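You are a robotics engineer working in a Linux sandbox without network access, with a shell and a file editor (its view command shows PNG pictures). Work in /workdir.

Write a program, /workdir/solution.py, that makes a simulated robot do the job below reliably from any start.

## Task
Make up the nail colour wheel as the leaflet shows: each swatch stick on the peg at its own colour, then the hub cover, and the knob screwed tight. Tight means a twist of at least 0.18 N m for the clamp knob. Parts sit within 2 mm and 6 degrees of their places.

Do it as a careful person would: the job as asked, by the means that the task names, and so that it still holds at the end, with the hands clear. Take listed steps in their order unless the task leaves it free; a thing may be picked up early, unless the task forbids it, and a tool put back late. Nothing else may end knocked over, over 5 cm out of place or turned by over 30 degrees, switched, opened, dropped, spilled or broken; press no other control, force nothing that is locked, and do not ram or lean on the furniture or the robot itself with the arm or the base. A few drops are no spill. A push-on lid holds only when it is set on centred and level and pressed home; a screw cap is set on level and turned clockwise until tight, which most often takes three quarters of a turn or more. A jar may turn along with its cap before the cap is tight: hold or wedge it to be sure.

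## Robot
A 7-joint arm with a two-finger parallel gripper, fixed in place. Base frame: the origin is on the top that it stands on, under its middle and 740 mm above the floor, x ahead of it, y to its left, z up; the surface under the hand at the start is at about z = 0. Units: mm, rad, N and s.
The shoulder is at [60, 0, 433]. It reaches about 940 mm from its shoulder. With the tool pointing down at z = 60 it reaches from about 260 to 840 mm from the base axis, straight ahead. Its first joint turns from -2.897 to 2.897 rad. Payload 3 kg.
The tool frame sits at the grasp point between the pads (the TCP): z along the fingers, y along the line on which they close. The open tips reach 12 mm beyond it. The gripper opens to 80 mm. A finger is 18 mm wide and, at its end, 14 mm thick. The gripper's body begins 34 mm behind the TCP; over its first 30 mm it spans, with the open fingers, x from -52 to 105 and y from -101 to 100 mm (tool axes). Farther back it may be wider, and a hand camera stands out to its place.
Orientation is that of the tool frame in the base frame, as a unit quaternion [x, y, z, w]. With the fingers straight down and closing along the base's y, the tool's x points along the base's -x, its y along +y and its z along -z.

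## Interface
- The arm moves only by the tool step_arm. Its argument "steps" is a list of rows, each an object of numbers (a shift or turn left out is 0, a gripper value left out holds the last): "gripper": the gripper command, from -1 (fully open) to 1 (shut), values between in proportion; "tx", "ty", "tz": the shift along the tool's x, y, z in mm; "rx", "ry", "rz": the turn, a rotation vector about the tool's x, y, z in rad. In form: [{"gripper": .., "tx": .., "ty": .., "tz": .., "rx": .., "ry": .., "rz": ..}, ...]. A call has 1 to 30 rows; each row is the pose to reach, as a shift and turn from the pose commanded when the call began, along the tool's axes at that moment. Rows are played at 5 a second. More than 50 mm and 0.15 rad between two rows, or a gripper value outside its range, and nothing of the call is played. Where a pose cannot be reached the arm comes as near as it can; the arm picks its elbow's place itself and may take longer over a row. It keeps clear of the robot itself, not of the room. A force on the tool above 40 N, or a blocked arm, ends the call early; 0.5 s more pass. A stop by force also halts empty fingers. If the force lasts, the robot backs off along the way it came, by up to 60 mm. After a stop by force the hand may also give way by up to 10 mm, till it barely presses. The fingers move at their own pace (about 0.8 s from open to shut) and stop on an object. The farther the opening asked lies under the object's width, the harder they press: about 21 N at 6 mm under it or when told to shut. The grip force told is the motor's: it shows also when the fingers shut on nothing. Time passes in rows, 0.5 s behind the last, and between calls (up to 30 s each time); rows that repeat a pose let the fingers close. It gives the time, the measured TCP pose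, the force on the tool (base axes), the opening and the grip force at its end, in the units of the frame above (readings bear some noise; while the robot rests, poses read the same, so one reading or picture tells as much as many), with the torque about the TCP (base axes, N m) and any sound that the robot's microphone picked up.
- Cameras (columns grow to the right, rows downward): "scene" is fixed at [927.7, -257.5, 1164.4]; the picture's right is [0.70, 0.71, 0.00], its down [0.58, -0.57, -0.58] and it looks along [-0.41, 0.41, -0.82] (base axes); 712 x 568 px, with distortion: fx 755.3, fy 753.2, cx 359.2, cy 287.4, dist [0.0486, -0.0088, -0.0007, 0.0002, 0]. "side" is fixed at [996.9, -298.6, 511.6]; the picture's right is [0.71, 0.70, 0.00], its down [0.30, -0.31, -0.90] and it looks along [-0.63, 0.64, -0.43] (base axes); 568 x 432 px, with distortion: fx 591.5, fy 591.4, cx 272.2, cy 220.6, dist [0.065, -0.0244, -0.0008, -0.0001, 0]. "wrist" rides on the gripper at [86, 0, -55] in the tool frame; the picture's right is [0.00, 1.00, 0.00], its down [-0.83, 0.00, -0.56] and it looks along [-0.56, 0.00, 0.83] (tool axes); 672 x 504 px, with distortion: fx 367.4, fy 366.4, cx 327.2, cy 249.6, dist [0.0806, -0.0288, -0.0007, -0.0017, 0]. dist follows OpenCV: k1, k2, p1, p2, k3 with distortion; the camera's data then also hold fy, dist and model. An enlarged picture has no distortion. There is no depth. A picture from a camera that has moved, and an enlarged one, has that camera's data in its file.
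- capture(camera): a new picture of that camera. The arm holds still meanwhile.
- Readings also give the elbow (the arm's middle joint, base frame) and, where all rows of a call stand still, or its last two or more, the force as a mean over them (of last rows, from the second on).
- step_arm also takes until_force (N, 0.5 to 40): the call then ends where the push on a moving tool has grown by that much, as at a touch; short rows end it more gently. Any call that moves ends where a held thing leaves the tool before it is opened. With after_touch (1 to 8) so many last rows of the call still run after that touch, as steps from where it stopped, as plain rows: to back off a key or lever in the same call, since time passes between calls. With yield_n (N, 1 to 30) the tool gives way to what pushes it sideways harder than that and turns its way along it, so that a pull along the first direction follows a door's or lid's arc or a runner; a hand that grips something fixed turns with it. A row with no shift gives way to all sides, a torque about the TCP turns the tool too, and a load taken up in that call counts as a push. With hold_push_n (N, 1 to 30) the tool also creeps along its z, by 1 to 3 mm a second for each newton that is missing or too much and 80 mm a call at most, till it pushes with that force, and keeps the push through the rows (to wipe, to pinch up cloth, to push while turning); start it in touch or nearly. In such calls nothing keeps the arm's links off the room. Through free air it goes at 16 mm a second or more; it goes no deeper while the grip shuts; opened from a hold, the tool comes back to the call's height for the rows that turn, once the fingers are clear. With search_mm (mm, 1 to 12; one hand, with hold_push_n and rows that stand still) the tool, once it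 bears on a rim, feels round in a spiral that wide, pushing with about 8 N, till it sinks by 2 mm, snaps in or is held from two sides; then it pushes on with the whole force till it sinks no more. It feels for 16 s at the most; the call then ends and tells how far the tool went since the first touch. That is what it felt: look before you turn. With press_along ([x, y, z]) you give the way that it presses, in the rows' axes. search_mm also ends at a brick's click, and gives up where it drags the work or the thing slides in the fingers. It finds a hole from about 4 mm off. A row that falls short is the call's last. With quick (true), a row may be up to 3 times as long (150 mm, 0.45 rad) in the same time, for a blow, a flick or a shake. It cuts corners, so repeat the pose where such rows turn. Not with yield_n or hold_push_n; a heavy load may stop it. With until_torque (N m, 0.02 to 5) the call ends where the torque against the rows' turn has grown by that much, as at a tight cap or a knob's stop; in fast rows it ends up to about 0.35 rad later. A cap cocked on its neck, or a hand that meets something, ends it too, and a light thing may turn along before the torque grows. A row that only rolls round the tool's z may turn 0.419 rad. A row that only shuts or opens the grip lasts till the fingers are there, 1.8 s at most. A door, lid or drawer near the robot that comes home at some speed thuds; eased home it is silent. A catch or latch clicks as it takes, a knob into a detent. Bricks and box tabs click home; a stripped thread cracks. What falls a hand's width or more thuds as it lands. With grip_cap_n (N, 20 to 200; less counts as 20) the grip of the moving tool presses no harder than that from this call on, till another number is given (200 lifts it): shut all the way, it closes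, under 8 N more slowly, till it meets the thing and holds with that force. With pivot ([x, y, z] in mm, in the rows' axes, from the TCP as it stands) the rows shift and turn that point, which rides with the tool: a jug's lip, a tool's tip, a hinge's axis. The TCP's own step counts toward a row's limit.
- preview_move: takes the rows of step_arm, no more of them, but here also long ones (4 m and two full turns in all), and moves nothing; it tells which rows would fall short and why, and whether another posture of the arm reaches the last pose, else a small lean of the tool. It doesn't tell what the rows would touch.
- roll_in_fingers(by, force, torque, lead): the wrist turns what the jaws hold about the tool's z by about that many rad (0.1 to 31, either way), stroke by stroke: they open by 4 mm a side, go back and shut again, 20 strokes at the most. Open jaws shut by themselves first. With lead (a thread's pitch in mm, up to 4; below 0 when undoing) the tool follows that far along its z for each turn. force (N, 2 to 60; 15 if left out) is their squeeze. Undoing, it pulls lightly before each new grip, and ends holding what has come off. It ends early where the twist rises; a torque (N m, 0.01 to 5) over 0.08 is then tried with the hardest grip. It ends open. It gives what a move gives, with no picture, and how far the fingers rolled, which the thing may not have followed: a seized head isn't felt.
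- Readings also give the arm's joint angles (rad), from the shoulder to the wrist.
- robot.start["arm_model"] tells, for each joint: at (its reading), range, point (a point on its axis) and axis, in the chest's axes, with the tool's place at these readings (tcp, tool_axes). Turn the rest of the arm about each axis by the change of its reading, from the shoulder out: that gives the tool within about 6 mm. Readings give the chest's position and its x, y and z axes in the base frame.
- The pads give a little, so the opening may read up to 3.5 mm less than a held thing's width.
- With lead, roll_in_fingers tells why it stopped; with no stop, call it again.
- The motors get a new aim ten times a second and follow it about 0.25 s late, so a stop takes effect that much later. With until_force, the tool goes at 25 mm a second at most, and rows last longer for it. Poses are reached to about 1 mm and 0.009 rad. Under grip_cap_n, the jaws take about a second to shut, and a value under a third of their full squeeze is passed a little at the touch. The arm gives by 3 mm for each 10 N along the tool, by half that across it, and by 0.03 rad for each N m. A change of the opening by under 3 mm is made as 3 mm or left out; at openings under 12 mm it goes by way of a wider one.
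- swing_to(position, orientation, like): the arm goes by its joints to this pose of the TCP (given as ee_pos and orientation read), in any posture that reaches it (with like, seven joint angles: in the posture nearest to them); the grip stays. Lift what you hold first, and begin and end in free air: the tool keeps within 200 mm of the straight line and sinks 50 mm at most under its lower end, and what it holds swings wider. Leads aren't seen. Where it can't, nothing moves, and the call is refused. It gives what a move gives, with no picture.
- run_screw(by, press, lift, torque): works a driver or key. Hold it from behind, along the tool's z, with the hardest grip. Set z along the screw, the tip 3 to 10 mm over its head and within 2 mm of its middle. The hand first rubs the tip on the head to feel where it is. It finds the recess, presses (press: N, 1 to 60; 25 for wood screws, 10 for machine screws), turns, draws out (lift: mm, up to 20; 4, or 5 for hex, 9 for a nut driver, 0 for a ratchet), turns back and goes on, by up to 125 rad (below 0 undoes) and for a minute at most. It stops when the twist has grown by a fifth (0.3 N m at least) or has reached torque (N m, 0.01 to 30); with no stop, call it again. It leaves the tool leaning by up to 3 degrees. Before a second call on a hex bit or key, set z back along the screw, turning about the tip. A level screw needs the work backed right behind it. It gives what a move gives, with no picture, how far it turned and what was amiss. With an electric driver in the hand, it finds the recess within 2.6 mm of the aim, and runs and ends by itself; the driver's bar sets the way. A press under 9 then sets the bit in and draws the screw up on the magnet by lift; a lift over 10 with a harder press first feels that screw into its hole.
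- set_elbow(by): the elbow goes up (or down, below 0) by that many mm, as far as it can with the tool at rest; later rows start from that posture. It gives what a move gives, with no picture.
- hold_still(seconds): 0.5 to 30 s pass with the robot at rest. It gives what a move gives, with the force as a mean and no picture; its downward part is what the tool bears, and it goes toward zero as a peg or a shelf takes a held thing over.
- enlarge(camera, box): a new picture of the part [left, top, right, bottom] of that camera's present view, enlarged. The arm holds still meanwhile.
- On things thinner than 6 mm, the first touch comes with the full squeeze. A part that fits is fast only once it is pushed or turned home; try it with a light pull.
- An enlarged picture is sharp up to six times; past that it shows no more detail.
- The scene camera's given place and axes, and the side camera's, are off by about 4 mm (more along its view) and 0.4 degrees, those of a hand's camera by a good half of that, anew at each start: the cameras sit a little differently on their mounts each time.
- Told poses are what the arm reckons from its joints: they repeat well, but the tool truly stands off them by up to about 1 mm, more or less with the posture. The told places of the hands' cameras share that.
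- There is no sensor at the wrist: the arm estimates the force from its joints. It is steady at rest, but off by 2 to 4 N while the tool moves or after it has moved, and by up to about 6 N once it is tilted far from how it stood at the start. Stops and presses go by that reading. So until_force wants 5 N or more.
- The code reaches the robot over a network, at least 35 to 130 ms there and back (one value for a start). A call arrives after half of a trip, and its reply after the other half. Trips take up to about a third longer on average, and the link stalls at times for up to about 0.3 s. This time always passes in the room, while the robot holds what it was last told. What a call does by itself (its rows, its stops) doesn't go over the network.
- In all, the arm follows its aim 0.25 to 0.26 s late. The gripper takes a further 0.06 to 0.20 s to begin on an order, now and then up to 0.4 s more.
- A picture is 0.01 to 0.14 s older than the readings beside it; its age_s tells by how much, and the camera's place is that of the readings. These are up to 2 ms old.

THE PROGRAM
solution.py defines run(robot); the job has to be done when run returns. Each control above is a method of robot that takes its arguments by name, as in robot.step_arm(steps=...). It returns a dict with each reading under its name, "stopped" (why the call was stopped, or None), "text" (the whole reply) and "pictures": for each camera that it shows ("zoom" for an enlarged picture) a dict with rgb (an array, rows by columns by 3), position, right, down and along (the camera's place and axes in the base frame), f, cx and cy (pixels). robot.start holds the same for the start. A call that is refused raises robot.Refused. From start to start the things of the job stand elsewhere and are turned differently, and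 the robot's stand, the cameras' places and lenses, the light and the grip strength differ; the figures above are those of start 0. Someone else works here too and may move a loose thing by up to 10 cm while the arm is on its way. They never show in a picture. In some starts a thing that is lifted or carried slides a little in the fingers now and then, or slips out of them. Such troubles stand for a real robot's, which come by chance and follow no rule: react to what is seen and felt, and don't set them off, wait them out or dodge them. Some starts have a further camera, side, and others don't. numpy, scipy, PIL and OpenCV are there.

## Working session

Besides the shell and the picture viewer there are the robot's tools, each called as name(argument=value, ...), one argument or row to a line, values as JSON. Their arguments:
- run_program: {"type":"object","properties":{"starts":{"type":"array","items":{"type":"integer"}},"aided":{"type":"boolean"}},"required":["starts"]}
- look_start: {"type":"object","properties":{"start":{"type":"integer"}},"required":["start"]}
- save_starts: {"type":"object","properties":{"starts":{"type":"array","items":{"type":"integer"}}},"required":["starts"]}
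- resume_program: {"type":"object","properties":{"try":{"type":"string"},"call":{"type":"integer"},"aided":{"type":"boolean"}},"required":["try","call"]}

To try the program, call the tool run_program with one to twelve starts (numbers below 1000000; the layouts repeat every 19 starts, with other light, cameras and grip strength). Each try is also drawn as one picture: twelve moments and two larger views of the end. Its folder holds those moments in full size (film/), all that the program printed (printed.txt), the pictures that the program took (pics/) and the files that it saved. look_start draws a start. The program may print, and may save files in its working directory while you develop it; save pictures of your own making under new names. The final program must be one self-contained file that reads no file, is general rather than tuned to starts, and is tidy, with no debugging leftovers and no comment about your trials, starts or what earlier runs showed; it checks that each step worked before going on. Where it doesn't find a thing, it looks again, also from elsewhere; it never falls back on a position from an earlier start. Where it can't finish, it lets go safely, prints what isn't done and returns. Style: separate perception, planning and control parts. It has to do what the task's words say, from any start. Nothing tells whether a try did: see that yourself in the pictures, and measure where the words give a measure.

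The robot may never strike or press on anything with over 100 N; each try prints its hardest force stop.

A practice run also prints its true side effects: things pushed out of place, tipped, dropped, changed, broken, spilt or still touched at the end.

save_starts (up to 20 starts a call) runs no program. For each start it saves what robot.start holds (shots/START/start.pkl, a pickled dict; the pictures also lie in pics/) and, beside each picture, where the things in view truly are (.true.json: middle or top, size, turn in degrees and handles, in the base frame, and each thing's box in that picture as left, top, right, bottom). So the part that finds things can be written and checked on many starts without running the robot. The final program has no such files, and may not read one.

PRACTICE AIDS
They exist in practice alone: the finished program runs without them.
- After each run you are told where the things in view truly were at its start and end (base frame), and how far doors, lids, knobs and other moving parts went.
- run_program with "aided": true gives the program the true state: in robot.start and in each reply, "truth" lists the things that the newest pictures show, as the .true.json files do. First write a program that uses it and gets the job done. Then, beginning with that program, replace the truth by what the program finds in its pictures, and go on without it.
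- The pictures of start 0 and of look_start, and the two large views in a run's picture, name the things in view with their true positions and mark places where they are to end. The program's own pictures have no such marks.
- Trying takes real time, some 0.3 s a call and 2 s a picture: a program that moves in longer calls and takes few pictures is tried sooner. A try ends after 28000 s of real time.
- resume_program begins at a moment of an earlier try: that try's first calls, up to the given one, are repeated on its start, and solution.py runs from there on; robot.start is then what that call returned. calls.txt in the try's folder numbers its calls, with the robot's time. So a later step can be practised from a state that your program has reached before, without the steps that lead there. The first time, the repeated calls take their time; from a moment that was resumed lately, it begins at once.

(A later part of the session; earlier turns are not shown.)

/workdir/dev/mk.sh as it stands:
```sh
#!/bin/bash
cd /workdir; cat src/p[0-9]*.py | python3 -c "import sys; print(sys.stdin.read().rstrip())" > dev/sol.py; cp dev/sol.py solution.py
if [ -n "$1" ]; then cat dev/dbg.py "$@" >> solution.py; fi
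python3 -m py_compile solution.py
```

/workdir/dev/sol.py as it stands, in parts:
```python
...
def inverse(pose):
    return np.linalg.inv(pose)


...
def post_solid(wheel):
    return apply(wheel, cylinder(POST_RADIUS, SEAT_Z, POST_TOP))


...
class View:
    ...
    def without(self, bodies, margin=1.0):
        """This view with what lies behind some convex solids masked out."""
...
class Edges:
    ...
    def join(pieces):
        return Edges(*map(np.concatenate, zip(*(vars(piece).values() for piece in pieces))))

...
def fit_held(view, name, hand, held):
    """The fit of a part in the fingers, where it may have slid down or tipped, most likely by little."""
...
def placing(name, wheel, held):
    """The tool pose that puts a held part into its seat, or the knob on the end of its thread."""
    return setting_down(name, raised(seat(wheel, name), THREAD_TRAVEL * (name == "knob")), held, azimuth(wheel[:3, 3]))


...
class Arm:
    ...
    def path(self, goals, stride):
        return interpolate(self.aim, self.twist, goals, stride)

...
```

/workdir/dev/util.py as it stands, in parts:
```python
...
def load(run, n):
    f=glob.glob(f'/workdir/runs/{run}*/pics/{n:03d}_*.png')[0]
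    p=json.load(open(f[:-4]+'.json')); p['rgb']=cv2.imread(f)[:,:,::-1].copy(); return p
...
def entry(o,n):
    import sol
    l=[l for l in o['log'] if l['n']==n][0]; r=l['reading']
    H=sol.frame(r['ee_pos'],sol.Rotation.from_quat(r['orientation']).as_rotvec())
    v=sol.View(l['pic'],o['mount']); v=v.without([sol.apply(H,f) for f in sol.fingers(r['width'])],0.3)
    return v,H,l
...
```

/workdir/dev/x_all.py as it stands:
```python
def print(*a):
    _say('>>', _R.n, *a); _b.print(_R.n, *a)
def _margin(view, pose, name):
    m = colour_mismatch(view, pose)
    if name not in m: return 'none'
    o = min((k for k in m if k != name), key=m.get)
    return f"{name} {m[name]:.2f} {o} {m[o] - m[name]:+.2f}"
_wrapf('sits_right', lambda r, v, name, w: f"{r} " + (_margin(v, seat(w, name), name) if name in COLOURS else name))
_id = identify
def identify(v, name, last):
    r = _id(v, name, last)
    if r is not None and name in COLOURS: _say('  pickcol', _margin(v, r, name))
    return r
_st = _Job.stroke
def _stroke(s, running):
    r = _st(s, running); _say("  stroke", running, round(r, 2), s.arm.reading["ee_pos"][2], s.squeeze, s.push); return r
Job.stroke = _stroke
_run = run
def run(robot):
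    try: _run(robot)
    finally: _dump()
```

```bash
cd /workdir && dev/mk.sh dev/x_all.py; cat > /tmp/b.py <<'E'
import sys,glob,re; sys.path.insert(0,'/workdir/dev')
import os; os.environ['OMP_NUM_THREADS']='1'; os.environ['OPENBLAS_NUM_THREADS']='1'
from util import *; import sol
from multiprocessing import Pool
def one(d):
    R=[]
    o=pickle.load(open(d+'/out.pkl','rb')); txt=open(d+'/log.txt').read().split('\n')
    for i,line in enumerate(txt):
        m=re.match(r'\s+\[(\d+) \d+s step_arm\] \[[^,]+, [^,]+, ([^\]]+)\].*w=([\d.]+) .*the force on the tool changed',line)
        if m:
            n=int(m[1]); p=[l for l in o['log'] if l['n']<n][-1]
            if p['held'] is None or n-p['n']>3: continue
            name=[k for k in sol.SHAPES if k not in p['seated']][0]
            v,H,l=entry(o,p['n']); f=sol.fit_held(v.without([sol.post_solid(l['wheel'])]),name,H,l['held'])
            g=sol.placing(name,l['wheel'],sol.inverse(H)@f.pose)
            nx=txt[i+1]; k='sank' if 'it sank' in nx else 'miss' if 'miss' in nx else '-'
            z=re.search(r'\] \[[^,]+, [^,]+, ([^\]]+)\] F',nx) if k=='sank' else re.search(r'\] \[[^\]]*\] \[ *\S+ +\S+ +(\S+) *\]',nx) if k=='miss' else None
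            R.append(('stick' if name in sol.COLOURS else name, round(float(m[2])-g[2,3],1), k, z and round(float(z[1])-g[2,3],1)))
    return R
with Pool(2) as p: R=sum(p.map(one,sorted(glob.glob('/workdir/runs/04[123]_*'))),[])
for kind in ('stick','cover','knob'):
    print(kind,' '.join(f"{a}{'' if k=='-' else ('>' if k=='sank' else '!')+str(z)}" for kk,a,k,z in sorted(R,key=lambda r:r[1]) if kk==kind))
E
python3 /tmp/b.py
```

```text
stick -0.2 0.0 0.0 0.1 0.1 0.1 0.2 0.2 0.3 0.3 0.3 0.3 0.3 0.3 0.3 0.4 0.4 0.4 0.5 0.5 0.6 0.6 0.6 0.7 0.7 0.7 0.7 1.0 1.5 2.5!0.9 3.6!3.6 4.1!3.6 4.3!4.0 4.3>-0.0 4.5!4.4 4.5>-1.6 4.8!4.6 5.3>-0.6 5.3>-0.9 5.4>-0.9 5.5>-0.6 5.5>-0.4 5.5>-0.8 5.5>-1.4 5.6>-0.9 5.6 5.6>-1.1 5.6>-0.8 5.6>0.1 5.7!3.3 5.7>-0.5 5.7>-0.7 5.7>-0.3 5.7>-0.5 5.7!-1.2 5.7>-0.5 5.8>-0.7 5.8>-0.5 5.8>-0.4 5.9>-0.3 5.9>-0.4 5.9 5.9>-0.2 5.9>-0.5 5.9>-0.5 5.9>-0.8 6.0!0.2 6.0>-0.3 6.0>-0.3 6.0>-0.7 6.1>0.0 6.1>-0.5 6.1>-0.6 6.1>-0.3 6.2!-0.5 6.2>0.1 6.2>-0.1 6.2>-0.5 6.2>-0.3 6.2>-0.1 6.2>-0.6 6.3>-0.3 6.3>0.2 6.3>-0.4 6.3>-0.4 6.3>-0.2 6.3>0.3 6.3>-0.3 6.3>0.3 6.3>0.1 6.3>-0.2 6.4>0.1 6.4>-1.0 6.4>0.2 6.4>-0.1 6.4>-0.3 6.4>0.1 6.5>0.0 6.5>0.2 6.5>-0.1 6.5>0.0 6.6>-0.0 6.6>0.0 6.6>-0.1 6.6>0.3 6.6>-0.2 6.6>-0.1 6.6>0.2 6.7>0.1 6.7>0.2 6.7>0.2 6.7>-0.4 6.7>0.4 6.7>0.3 6.7>-0.0 6.8>3.0 6.9>0.1 6.9>0.1 7.0>0.1 7.0>-0.4 7.1>-0.2 7.2>2.5 7.2>0.5 7.2>0.4 7.5>0.4
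cover -0.0 0.7 26.8>-1.7 28.0>0.1
knob -0.4 -0.4 -0.4 -0.4 -0.4 -0.3 -0.3 -0.2 -0.2 -0.1 -0.1 -0.1 -0.1 0.0 0.0 0.1 0.1 0.1 0.1 0.2 0.3 4.4>-0.6 5.0>-0.1 7.8>2.5
```

```bash
cd /workdir && ls && wc -l src/*.py && cat src/p0_head.py && cat dev/mk.sh dev/ed.py
```

```text
__pycache__
dev
k.png
pics
runs
shots
solution.py
src
src_033
src_035
src_041
src_v1
src_v2
start0
  220 src/p0_head.py
  639 src/p1_see.py
  304 src/p2_plan.py
  161 src/p3_control.py
  404 src/p4_job.py
 1728 total
"""Makes up the nail colour wheel: twelve swatch sticks, the hub cover, the clamp knob.

The file has four parts: the product's and the hand's dimensions, perception, planning and
control. Lengths are in mm, angles in rad. A thing's pose is a 4 x 4 matrix in the base frame.
"""
from copy import copy
from dataclasses import dataclass, field, replace
from itertools import chain, islice, product

import cv2
import numpy as np
from scipy.ndimage import gaussian_filter1d
from scipy.optimize import least_squares
from scipy.spatial.transform import Rotation

# ======================================================================================
# Dimensions
# ======================================================================================

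# The colours in the leaflet's order, which runs clockwise round the wheel, with their
# brightness (red, green, blue) as a share of the white plastic's.
COLOURS = {
    "red": (0.82, 0.14, 0.18), "orange": (1.03, 0.50, 0.14), "yellow": (1.03, 0.92, 0.15),
    "green": (0.22, 0.66, 0.32), "teal": (0.15, 0.72, 0.75), "blue": (0.15, 0.27, 0.88),
    "purple": (0.45, 0.22, 0.72), "pink": (0.98, 0.58, 0.75), "brown": (0.42, 0.24, 0.17),
    "black": (0.16, 0.17, 0.17), "grey": (0.54, 0.57, 0.62), "white": (1.0, 1.0, 1.0),
}
SECTOR = 2 * np.pi / len(COLOURS)

# Wheel: origin under its middle, x through the red sector.
WHEEL_RADIUS = 83.0
FLOOR_Z, SEAT_Z, TAB_TOP, PEG_TOP, POST_TOP = 9.0, 21.7, 27.5, 29.2, 60.5
HUB_RADIUS, RIM_INNER, RIM_OUTER, PEG_CIRCLE, POST_RADIUS = 41.0, 74.0, 80.0, 31.0, 4.0
DIVIDER_HALF_ANGLE = 0.0258
BEVEL = 0.3

# Stick: origin in the middle of the hole on the upper face, x towards the nail.
BAR_END, BAR_HALF_WIDTH, BAR_THICKNESS, HOLE_RADIUS = -5.75, 4.96, 4.0, 2.35
NAIL_ROOT, NAIL_TIP = 51.7, 83.0
NAIL_MIDDLE, NAIL_AXES = np.array([60.9, 0.0, -2.7]), np.array([22.6, 8.73, 5.6])

# Cover and knob: origin in the middle of the top.
COVER_HEIGHT, COVER_RADIUS, BOSS_HEIGHT, BOSS_RADIUS, BORE_RADIUS = 20.8, 40.1, 13.5, 14.0, 4.4
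KNOB_HEIGHT, KNOB_RADIUS, KNOB_GRIP_HEIGHT, COLLAR_RADIUS = 19.7, 15.9, 13.2, 10.5
THREAD_PITCH, THREAD_TRAVEL, TIGHT_TORQUE = 1.25, 7.0, 0.18

# Parts boards. A stick lies with these two stretches of it on rails.
BOARD_TOP, RAIL_TOP, RAILS = 20.0, 31.0, ((-8.0, 4.5), (48.0, 60.0))

# Hand, in the tool frame.
FULL_OPENING, TIP, PAD, PALM, FINGER_HALF_WIDTH, FINGER_THICKNESS = 80.0, 12.0, 6.0, -34.0, 9.0, 14.0
CAMERA_PLACE, CAMERA_AXIS = np.array([86.0, 0.0, -55.0]), np.array([-0.56, 0.0, 0.83])
HAND_SURFACE = np.array([*product((-20.0, 20.0), np.linspace(-101.0, 101.0, 21), (-36.0, -50.0, -65.0, -80.0)),
                         *product((-54.0, -30.0), (-15.0, 0.0, 15.0), (-40.0, -60.0, -80.0)),
                         *((x, y, z) for x, z in ((73.0, -60.0), (84.0, -52.0), (94.0, -44.0), (106.0, -62.0))
                           for y in (-15.0, 0.0, 15.0))])

# Arm, and the plate that it is bolted to, in the base frame.
SHOULDER = np.array([60.0, 0.0, 433.0])
UPPER_ARM, FOREARM, FOREARM_CRANK = 326.6, 392.8, 0.212
WRIST_BEHIND, WRIST_ASIDE, WRIST_MIDDLE, MOST_BEND = 207.0, 88.0, -0.785, 0.576
LEAST_TWIST, MOST_TWIST = -1.95, 3.5
PLATE_LOW, PLATE_HIGH = np.array([-195.0, -130.0, 66.0]), np.array([150.0, 218.0, 100.0])


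# ======================================================================================
# Geometry
# ======================================================================================

def frame(position=(0.0, 0.0, 0.0), turn=(0.0, 0.0, 0.0)):
    """The pose with this position and rotation vector."""
    pose = np.eye(4)
    pose[:3, :3] = cv2.Rodrigues(np.array(turn, float))[0]
    pose[:3, 3] = position
    return pose


def level(position, yaw=0.0):
    return frame(position, (0.0, 0.0, yaw))


def raised(pose, by):
    return frame((0, 0, by)) @ pose


def at_height(pose, z):
    return raised(pose, z - pose[2, 3])


def apply(pose, points):
    return np.asarray(points, float) @ pose[:3, :3].T + pose[:3, 3]


def inverse(pose):
    return np.linalg.inv(pose)


def heading(pose):
    return float(np.arctan2(pose[1, 0], pose[0, 0]))


def tilt(pose):
    return float(np.arccos(np.clip(pose[2, 2], -1.0, 1.0)))


def wrap(angle):
    return (angle + np.pi) % (2 * np.pi) - np.pi


def unit(angle):
    angle = np.asarray(angle, float)
    return np.stack([np.cos(angle), np.sin(angle), np.zeros_like(angle)], -1)


def apart(a, b):
    """The distance of two points as seen from above."""
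    return float(np.hypot(a[0] - b[0], a[1] - b[1]))


def difference(a, b):
    """The shift and the rotation vector that lead from one pose to another, in the first's axes."""
    change = inverse(a) @ b
    return np.r_[change[:3, 3], Rotation.from_matrix(change[:3, :3]).as_rotvec()]


def close(a, b, distance, angle):
    change = difference(a, b)
    return np.linalg.norm(change[:3]) <= distance and np.linalg.norm(change[3:]) <= angle


def crossing(eye, points, z):
    """Where the lines of sight to some points pass a height."""
    share = (z - points[..., 2:]) / np.maximum(eye[2] - points[..., 2:], 1.0)
    return points + (eye - points) * np.clip(share, 0.0, 1.0)


def off_plate(points):
    """The shortest way from the arm's plate to each of the points."""
    return points - np.clip(points, PLATE_LOW, PLATE_HIGH)


def behind_plate(eye, points):
    return np.any([~off_plate(crossing(eye, points, z))[..., :2].any(-1) for z in (PLATE_LOW[2], PLATE_HIGH[2])], 0)


def corners(low, high):
    return np.array(list(product(*zip(low, high))), float)


def cylinder(radius, low, high):
    ring = radius * unit(np.linspace(0, 2 * np.pi, 24, endpoint=False))
    return np.vstack([ring + [0, 0, low], ring + [0, 0, high]])


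def hand_pose(position, yaw, lean=0.0, roll=0.0):
    """The tool pointing down with its camera looking along `yaw`; `lean` lowers the camera."""
    return level(position, yaw) @ frame(turn=(roll, 0, 0)) @ frame(turn=(0, np.pi - lean, 0))


def tipped(held, lean, roll=0.0):
    """A pose in the tool frame, turned about the line between the pads' middles, or across that line."""
    return frame((0, 0, PAD), (roll, lean, 0)) @ frame((0, 0, -PAD)) @ held


def fingers(opening):
    """The corners of the two fingers in the tool frame."""
    gap = opening / 2
    tip = corners((-FINGER_HALF_WIDTH, gap, -6.0), (FINGER_HALF_WIDTH, gap + FINGER_THICKNESS, TIP))
    root = corners((-11.0, gap, PALM), (11.0, gap + 30.0, PALM))
    return [np.vstack([tip, root]) * [1, side, 1] for side in (-1, 1)]


def closing_room(width, opening):
    """Points of the tool frame all through the room that the fingers take as they shut on a width."""
    x, share, z, side = np.meshgrid(np.linspace(-FINGER_HALF_WIDTH, FINGER_HALF_WIDTH, 7), np.linspace(0.0, 1.0, 9),
                                    np.arange(TIP, PALM, -3.0), (-1, 1))
    span = (opening - width) / 2 + np.interp(z, (PALM, -6.0), (30.0, FINGER_THICKNESS))
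    return np.stack([x, side * (width / 2 + share * span), z], -1).reshape(-1, 3)


def solids(name, pose):
    """A part as convex solids, given by their corners."""
    if name == "cover":
        pieces = [cylinder(COVER_RADIUS, -COVER_HEIGHT, -BOSS_HEIGHT), cylinder(BOSS_RADIUS, -BOSS_HEIGHT, 0.0)]
    elif name == "knob":
        pieces = [cylinder(KNOB_RADIUS, -KNOB_HEIGHT, 0.0)]
    else:
        pieces = [corners((BAR_END, -BAR_HALF_WIDTH, -BAR_THICKNESS), (NAIL_ROOT, BAR_HALF_WIDTH, 0.0)),
                  corners((NAIL_ROOT, -NAIL_AXES[1], -BAR_THICKNESS), (NAIL_TIP, NAIL_AXES[1], 2.0))]
    return [apply(pose, piece) for piece in pieces]


def post_solid(wheel):
    return apply(wheel, cylinder(POST_RADIUS, SEAT_Z, POST_TOP))


def wheel_solids(wheel):
    peg = cylinder(HOLE_RADIUS, SEAT_Z, PEG_TOP) + [PEG_CIRCLE, 0, 0]
    rim = corners((RIM_INNER, -21.0, FLOOR_Z), (WHEEL_RADIUS, 21.0, TAB_TOP))
    return [apply(wheel, cylinder(WHEEL_RADIUS, 0.0, FLOOR_Z)), apply(wheel, cylinder(HUB_RADIUS, FLOOR_Z, SEAT_Z)),
            post_solid(wheel), *(apply(wheel @ level((0, 0, 0), index * SECTOR), piece)
                                 for index, piece in product(range(len(COLOURS)), (peg, rim)))]


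def board_solids(stick):
    """The stretch of board and rails under a stick, if it lies at their height."""
    if abs(stick[2, 3] - BAR_THICKNESS - RAIL_TOP) > 4.0:
        return []
    return [apply(level(stick[:3, 3] * [1, 1, 0], heading(stick)), corners((start, -30.0, 0.0), (end, 30.0, top)))
            for (start, end), top in zip([(RAILS[0][0], NAIL_TIP), *RAILS], (BOARD_TOP, RAIL_TOP, RAIL_TOP))]


def seat(wheel, name):
    """The pose in which a part is to end."""
    if name in COLOURS:
        turn = -SECTOR * list(COLOURS).index(name)
        return wheel @ level(PEG_CIRCLE * unit(turn) + [0, 0, SEAT_Z + BAR_THICKNESS], turn)
    return wheel @ frame((0, 0, SEAT_Z + BAR_THICKNESS + COVER_HEIGHT + KNOB_HEIGHT * (name == "knob")))


#!/bin/bash
cd /workdir; cat src/p[0-9]*.py | python3 -c "import sys; print(sys.stdin.read().rstrip())" > dev/sol.py; cp dev/sol.py solution.py
if [ -n "$1" ]; then cat dev/dbg.py "$@" >> solution.py; fi
python3 -m py_compile solution.py
class Ed:
    def __init__(s,p): s.p='/workdir/src/'+p; s.s=open(s.p).read()
    def __enter__(s): return s
    def __exit__(s,t,*a):
        if t is None: open(s.p,'w').write(s.s)
    def rep(s,a,b):
        assert a in s.s, a
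        s.s=s.s.replace(a,b)
    def between(s,a,b,new):
        i=s.s.index(a); j=s.s.index(b,i+1) if b else len(s.s)
        s.s=s.s[:i]+new+s.s[j:]
    def add(s,t): s.s=s.s.rstrip()+'\n\n\n'+t.strip('\n')+'\n\n\n'
```

```bash
cd /workdir && cat src/p4_job.py
```

```text
class Job:
    """The steps of the job, and what is known of the things on the table."""

    ATTEMPTS = 7
    ROUNDS = 3
    STROKES = 22

    def __init__(self, robot):
        self.robot = robot
        self.arm = Arm(robot)
        self.wheel = None
        self.open_space = None
        self.surveys = 0
        self.parts = {}
        self.homes = {}
        self.held = None
        self.seated = []
        self.twists = []
        self.squeeze, self.push = KNOB_SQUEEZE, KNOB_PUSH
        self.tight = False

    # ---- the job as a whole

    def attempt(self, label, step, attempts):
        """Tries a step until it works, telling it how often it has failed. Tells whether it worked."""
        for failures in range(attempts):
            try:
                step(failures)
                return True
            except (Trouble, self.robot.Refused) as trouble:
                print(f"{label}: {trouble}")
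        return False

    def make_up(self):
        """Does the steps in their order, as far as each of them works."""
        if not self.attempt("wheel", lambda _: self.prepare(), self.ROUNDS):
            return
        for _ in range(self.ROUNDS):
            for name in self.missing(COLOURS):
                self.assemble(name)
            self.attempt("sticks", lambda _: self.inspect(), self.ROUNDS)
            if not self.missing(COLOURS):
                break
        if not self.missing(COLOURS) and self.assemble("cover") and self.assemble("knob"):
            self.tight = self.attempt("tightening", lambda _: self.tighten(), self.ATTEMPTS)

    def missing(self, names):
        return [name for name in names if name not in self.seated]

    def assemble(self, name):
        """Takes a part and puts it on the wheel. If that keeps failing, the part is let go."""
        def step(failures):
            if self.still_holds(name) and (failures % 2 == 0 or self.holds_awkwardly(name)):
                self.lay_down(name)
            if not self.still_holds(name):
                self.take(name, failures)
            self.put_on(name)

        if not self.attempt(name, step, self.ATTEMPTS) and self.still_holds(name):
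            self.attempt(name, lambda failures: self.let_go(name) if failures else self.lay_down(name), 2)
        return name in self.seated

    def withdraw(self):
        """Takes the open hand clear of everything."""
        self.arm.grip(self.arm.opening + 8.0 if self.arm.opening < FULL_OPENING - 8.0 else FULL_OPENING)
        self.arm.move(aloft(self.arm.aim, 1.5 * CARRY_HEIGHT))

    # ---- getting about

    def route(self, goal):
        """The way to a pose, up, across and down, in two legs. Large turns and climbs are made in the open
        space over the wheel; the first leg leads there, and is empty if there are none."""
        first, last = aloft(self.arm.aim), aloft(goal)
        low = min(first[2, 3], last[2, 3]) < SURVEY_HEIGHT - 20
        turn = twist(last) + azimuth(last[:3, 3]) - self.arm.twist - azimuth(first[:3, 3])
        if low and (abs(turn) > SMALL_TURN or abs(first[2, 3] - last[2, 3]) > 80):
            return self.way_back(), [moved_over(self.open_space, last, twist(last)), last, goal]
        return [], [first, last, goal]

    def way_back(self):
        first = aloft(self.arm.aim)
        return [first, moved_over(self.open_space, first, self.arm.twist)]

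    def can_travel(self, goal, *further):
        return self.arm.reaches(*chain(*self.route(goal)), *further)

    def travel(self, goal, **options):
        """Goes to a pose. If the arm's posture bars the way, it sets out anew from the open space."""
        detour, way = self.route(goal)
        if detour:
            self.limber_up()
        try:
            self.arm.go(*way, **options)
        except Trouble:
            if not self.arm.is_free:
                raise
            self.limber_up()
            self.arm.go(*chain(*self.route(goal)), **options)

    def limber_up(self):
        """Brings the hand over the open space, and the arm into its usual posture."""
        way = self.way_back()
        if not self.arm.move(*way) and self.arm.is_free:
            self.arm.move(way[-1])
        if not self.arm.is_free or apart(self.arm.pose[:3, 3], self.open_space) > 30.0:
            raise Trouble("the arm did not get back over the wheel: " + self.arm.hindrance)
        self.arm.raise_elbow()
        if self.arm.flipped:
            self.arm.unflip()

    # ---- looking

    def prepare(self):
        self.locate_wheel()
        self.calibrate()
        self.survey()

    def locate_wheel(self):
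        """Spots the wheel with any camera, and makes sure of it from a safe height."""
        pictures = self.robot.start["pictures"]
        self.arm.go(at_height(self.arm.pose, max(SURVEY_HEIGHT, self.arm.pose[2, 3])))
        for lookout in lookouts(self.arm.pose[:3, 3]):
            spots = [spot for picture in pictures.values() for spot in spot_wheel(View(picture))]
            for _, place in sorted(spots, key=lambda spot: -spot[0])[:2]:
                self.arm.move(within_reach(looking_at(place[:3, 3], hand_yaw(self.arm.aim), 450.0, -0.3)))
                for likeness, wheel in spot_wheel(self.arm.look(), place[:2, 3], 150.0, 2.0):
                    if likeness > 0.68:
                        self.wheel, self.open_space = wheel, turning_place(wheel)
                        return
            self.arm.move(lookout)
            pictures = {camera: self.robot.capture(camera=camera)["pictures"][camera] for camera in pictures}
        raise Trouble("it was not found")

    def calibrate(self):
        """Looks at the wheel from four sides, to learn its pose and how the hand's camera sits."""
        sights = []
        for yaw in np.tile(sweep(self.wheel[:3, 3], 4), 3):
            self.travel(within_reach(looking_at(self.wheel[:3, 3] + 10 * unit(yaw) + [0, 0, 15], yaw, 190.0),
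                                     NEAREST_WRIST))
            view = self.arm.look()
            fit = fit_empty_wheel(view, self.wheel)
            if fit.rating > 0.65:
                self.wheel = fit.pose
                sights = sights[-3:] + [(view.told, fit.pose)]
                mount, wheel, misfit = calibrate(sights)
                if len(sights) == 4 and misfit < 0.8:
                    self.arm.mount, self.wheel = mount, wheel
                    return
        raise Trouble("it was not seen well enough to measure it")

    def survey(self):
        """Looks all round for the parts that are not yet on the wheel, each time from other places."""
        names = self.missing(SHAPES)
        centre, sightings = np.r_[self.open_space, 0.0], []
        count, outward = ((6, 30.0), (5, 130.0), (6, -70.0))[self.surveys % 3]
        self.surveys += 1
        for yaw in sweep(centre, count)[::-1]:
            self.travel(within_reach(hand_pose(centre + [0, 0, SURVEY_HEIGHT] + outward * unit(yaw), yaw, 0.08)))
            view = self.arm.look()
            sightings += sight_parts(view, {SHAPES[name] for name in names}, view.eye + 220 * unit(yaw), 270.0)
        self.parts.update(name_parts([(doubt, name, pose) for doubt, name, pose in sightings
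                                      if name in names and not in_a_seat(pose, self.wheel, self.seated)], self.parts))

    def see_wheel(self, view):
        """Measures the wheel anew. If it is not in this view, it is sought from farther off."""
        for search in (track_wheel, find_wheel):
            wheel = search(view, self.wheel, self.seated)
            if wheel is not None:
                self.wheel = wheel
                return
        for yaw, distance in zip(hand_yaw(self.arm.aim) + np.array([0.0, 2.1, 4.2]), (260.0, 300.0, 230.0)):
            self.travel(within_reach(looking_at(self.wheel[:3, 3], yaw, distance)))
            wheel = find_wheel(self.arm.look(), self.wheel, self.seated)
            if wheel is not None:
                self.wheel = wheel
                break
        raise Trouble("the wheel was not seen where it had been")

    def see_loose(self, name):
        """Measures the part below the hand. One that has been handled or moved may lie askew, which
        takes a second view."""
        views = [self.arm.look()]
        part = None if name in self.homes else identify(views[0], name, self.parts)
        if part is not None:
            return part
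        self.arm.move(next(filter(self.arm.reaches, second_viewpoints(self.arm.aim)), self.arm.aim), **WARILY)
        views = [view.without([post_solid(self.wheel)]) for view in (*views, self.arm.look())]
        fit = identify_askew(views, name, apply(self.parts[name], SHAPES[name].middle), self.wheel, self.seated)
        if fit is None:
            del self.parts[name]
            raise Trouble("it was not where it had been")
        return fit.pose

    def see_held(self, name):
        """Measures the part in the fingers and the wheel in one picture."""
        view = self.arm.look()
        fit = fit_held(view.without([post_solid(self.wheel)]), name, self.arm.pose, self.held)
        if fit.quality < 0.6:
            raise Trouble("it was not made out in the fingers")
        self.held = inverse(self.arm.pose) @ fit.pose
        self.see_wheel(view.without(solids(name, fit.pose)))

    def inspect(self):
        """Looks at the wheel from two sides, and strikes off the sticks that are not in their seats."""
        views = []
        for yaw in sweep(self.wheel[:3, 3], 2):
            self.travel(within_reach(looking_at(self.wheel[:3, 3] + [0, 0, 20], yaw, 200.0), NEAREST_WRIST),
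                        opening=FULL_OPENING)
            views.append(self.arm.look().without([post_solid(self.wheel)]))
            self.see_wheel(views[-1])
        self.seated = [name for name in self.seated if fit_seated(views, name, self.wheel).quality > 0.57]

    # ---- taking

    def loose_besides(self, name):
        return {other: self.parts[other] for other in self.missing(self.parts) if other != name}

    def relief(self, name):
        """The heights of all known things but one part."""
        places = {**self.loose_besides(name), **{other: seat(self.wheel, other) for other in self.seated}}
        homes = {**self.parts, **self.homes}
        return Relief([*wheel_solids(self.wheel),
                       *(solid for other in places for solid in solids(other, places[other])),
                       *(solid for other in homes if other in COLOURS for solid in board_solids(homes[other]))])

    def choose_grasp(self, name, failures):
        """The plainest grasp that the arm can get to and away from, with its opening, or None.
        After failures, the first few are put last."""
        options = grasps(name, self.parts[name], self.wheel, self.relief(name))
        tried = list(islice(options, 4 * failures))
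        for grasp, opening in chain(islice(options, 120), tried):
            clear, away = lifting(grasp)
            if self.can_travel(*way_in(grasp), raised(grasp, -2.0), clear, away, aloft(away)):
                return grasp, opening
        return None

    def seek(self, name, failures):
        """Goes to where a part was last known, and measures it."""
        if name not in self.parts:
            self.survey()
            if name not in self.parts:
                raise Trouble("it was not found")
        part, relief = self.parts[name], self.relief(name)
        likely = next(grasps(name, part, self.wheel, relief), (plain_grasp(name, part), None))
        self.travel(moved_over(self.open_space, at_height(likely[0], CARRY_HEIGHT), twist(likely[0])))
        self.limber_up()
        grasp, _ = self.choose_grasp(name, failures) or likely
        viewpoint = next(filter(self.can_travel, viewpoints(name, part, grasp, relief)), None)
        if viewpoint is None:
            del self.parts[name]
            raise Trouble("it cannot be looked at")
        self.travel(viewpoint, opening=grip_width(name) + 14.0, **WARILY if name in self.homes else {})
        self.parts[name] = self.see_loose(name)
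        self.homes.setdefault(name, self.parts[name])

    def take(self, name, failures):
        self.seek(name, failures)
        choice = self.choose_grasp(name, failures)
        if choice is None:
            raise Trouble("it is out of reach")
        grasp, opening = choice
        way = way_in(grasp)
        if not close(way[0], self.arm.aim, 80.0, 0.4):
            self.travel(way[0], **WARILY)
        if self.arm.move(*way, opening=opening, stride=8.0, **WARILY):
            self.arm.move(grasp, stride=4.0, until_force=8.0)
        if not close(grasp, self.arm.pose, 5.5, 0.05):
            self.arm.move(backed(self.arm.aim, 30.0), stride=10.0)
            raise Trouble("the fingers met something beside it")
        self.arm.grip(0.0)
        if not self.arm.holds(grip_width(name)):
            self.arm.grip(opening)
            self.arm.move(*way[::-1], stride=20.0)
            raise Trouble("the fingers did not close on it")
        self.held = held_pose(name, self.parts[name], self.arm.pose)
        clear, away = lifting(self.arm.aim)
        self.arm.go(clear, stride=10.0)
        self.arm.go(away)

    def still_holds(self, name):
        """Whether the part is in the fingers. If it has slipped out, it is to be sought below them."""
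        if self.held is not None and self.arm.opening < grip_width(name) - 5.0:
            lost = self.arm.pose @ self.held
            self.parts[name], self.held = level((*lost[:2, 3], RAIL_TOP + BAR_THICKNESS), heading(lost)), None
        return self.held is not None

    def holds_awkwardly(self, name):
        return (not LEAST_SHIFT < shift_of(name, self.held) < MOST_SHIFT
                or needs_new_grasp(name, self.wheel, lean_of(self.held)))

    # ---- setting down

    def release(self, name):
        self.arm.grip(grip_width(name) + 4.5)
        self.parts[name], self.held = self.arm.pose @ self.held, None
        self.arm.go(backed(self.arm.aim, 16.0), stride=8.0)
        self.arm.go(aloft(self.arm.aim))

    def let_go(self, name):
        """Sets the held part down on whatever is below it."""
        self.arm.move(at_height(self.arm.aim, TIP), stride=5.0, until_force=6.0)
        self.release(name)

    def lay_down(self, name):
        """Puts the held part back on a board, from where it can be taken afresh."""
        place = resting_place(name, self.homes, self.loose_besides(name))
        grasp, _ = next(grasps(name, place, self.wheel, self.relief(name)), (self.arm.aim, None))
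        goal = setting_down(name, place, self.held, hand_yaw(grasp))
        clear, away = lifting(goal)
        self.travel(away)
        self.arm.go(clear)
        self.arm.move(raised(goal, -1.0), stride=3.0, until_force=6.0)
        self.release(name)

    def lower(self, name):
        """Lowers the held part into its seat, feeling round for the peg or post if it catches."""
        def shortfall():
            return self.arm.pose[2, 3] - goal[2, 3]

        goal = placing(name, self.wheel, self.held)
        self.arm.go(raised(goal, {"cover": 38.0, "knob": 12.0}.get(name, 10.0)), **WARILY)
        self.arm.move(raised(goal, 0.3), stride=4.0 if name == "cover" else 2.0, until_force=6.0)
        if shortfall() > 1.5:
            self.arm.feel(6.0, 3.0)
        if shortfall() > (5.0 if name == "knob" else 1.5):
            self.arm.go(raised(self.arm.aim, 12.0), stride=6.0)
            raise Trouble("it did not go down into its seat")

    def put_on(self, name):
        """Measures the held part against the wheel from two heights, seats it and checks it."""
        for above in hovers(name, self.held):
            if self.holds_awkwardly(name):
                raise Trouble("it has to be laid down and taken at another slant")
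            self.travel(within_reach(raised(placing(name, self.wheel, self.held), above), NEAREST_WRIST))
            self.see_held(name)
        self.lower(name)
        self.release(name)
        view = self.arm.look()
        self.see_wheel(view.without(solids(name, self.parts[name])))
        if not sits_right(view, name, self.wheel):
            raise Trouble("it does not sit right")
        self.seated.append(name)

    # ---- tightening

    def see_knob(self):
        """Measures the wheel, and tells how far the knob still stands above its seat."""
        view = self.arm.look()
        self.see_wheel(view.without(solids("knob", self.parts["knob"])))
        gap = knob_gap(view, self.wheel)
        if gap is None:
            raise Trouble("the knob was not made out on its post")
        self.parts["knob"] = raised(seat(self.wheel, "knob"), gap)
        return gap

    def stroke(self, running):
        """Turns the knob and lets go; tells the twist that it bore. A running knob gets a long stroke.
        Else the stroke is short and bears down, so that the wheel cannot turn along; it is limited by
        the pads' slip, since a stop by torque backs the hand off and would loosen the knob."""
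        self.arm.grip(0.0, grip_cap_n=self.squeeze)
        gripped = self.arm.holds(grip_width("knob"))
        if gripped and running:
            self.arm.roll(LONG_STROKE, 0.3, THREAD_PITCH, until_torque=0.3)
        elif gripped:
            self.arm.bear_down(self.push)
            self.arm.roll(SHORT_STROKE, 0.3, hold_push_n=self.push)
        loaded = self.arm.torque
        self.arm.grip(grip_width("knob") + 14.0)
        if not gripped:
            raise Trouble("the fingers did not close on the knob")
        return loaded - self.arm.torque

    def tighten(self):
        """Screws the knob down until it has borne well over the twist asked for in three strokes. If the pads
        slip short of that, they squeeze harder; if the wheel turns along, the hand bears down harder."""
        self.limber_up()
        self.travel(aloft(winding_grasp(self.wheel, 0.0)), opening=grip_width("knob") + 14.0)
        gap, running = self.see_knob(), not self.twists
        for _ in range(self.STROKES):
            if gap < 1.0 and len(self.twists) == 3:
                if np.mean(self.twists) > 1.4 * TIGHT_TORQUE:
                    print(f"the knob bore a twist of {np.mean(self.twists):.2f} N m")
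                    return
                if min(self.twists) > 0.5 * TIGHT_TORQUE:
                    self.squeeze = min(self.squeeze + 4.0, 2 * KNOB_SQUEEZE)
            self.arm.go(winding_grasp(self.wheel, gap))
            running = running and gap > 0.0
            borne = self.stroke(running)
            self.twists = [*self.twists[-2:], borne] if not running and gap < 1.0 else []
            self.arm.roll(self.arm.twist + WRIST_MIDDLE - LONG_STROKE / 2, 0.4)
            last_wheel, last_gap, gap = self.wheel, gap, self.see_knob()
            if not close(last_wheel, self.wheel, np.inf, 0.05):
                self.push = min(self.push + 4.0, 2 * KNOB_PUSH)
            running = last_gap - gap > 0.4 or (gap > 1.0 and not running)
        raise Trouble("the knob did not get tight")


def run(robot):
    job = Job(robot)
    job.make_up()
    job.attempt("withdrawing", lambda _: job.withdraw(), 2)
    undone = [f"putting on the {name}{' stick' * (name in COLOURS)}" for name in job.missing(SHAPES)]
    undone += [] if job.tight else ["tightening the knob"]
    print("not done: " + ", ".join(undone) if undone else "the wheel is made up")
```

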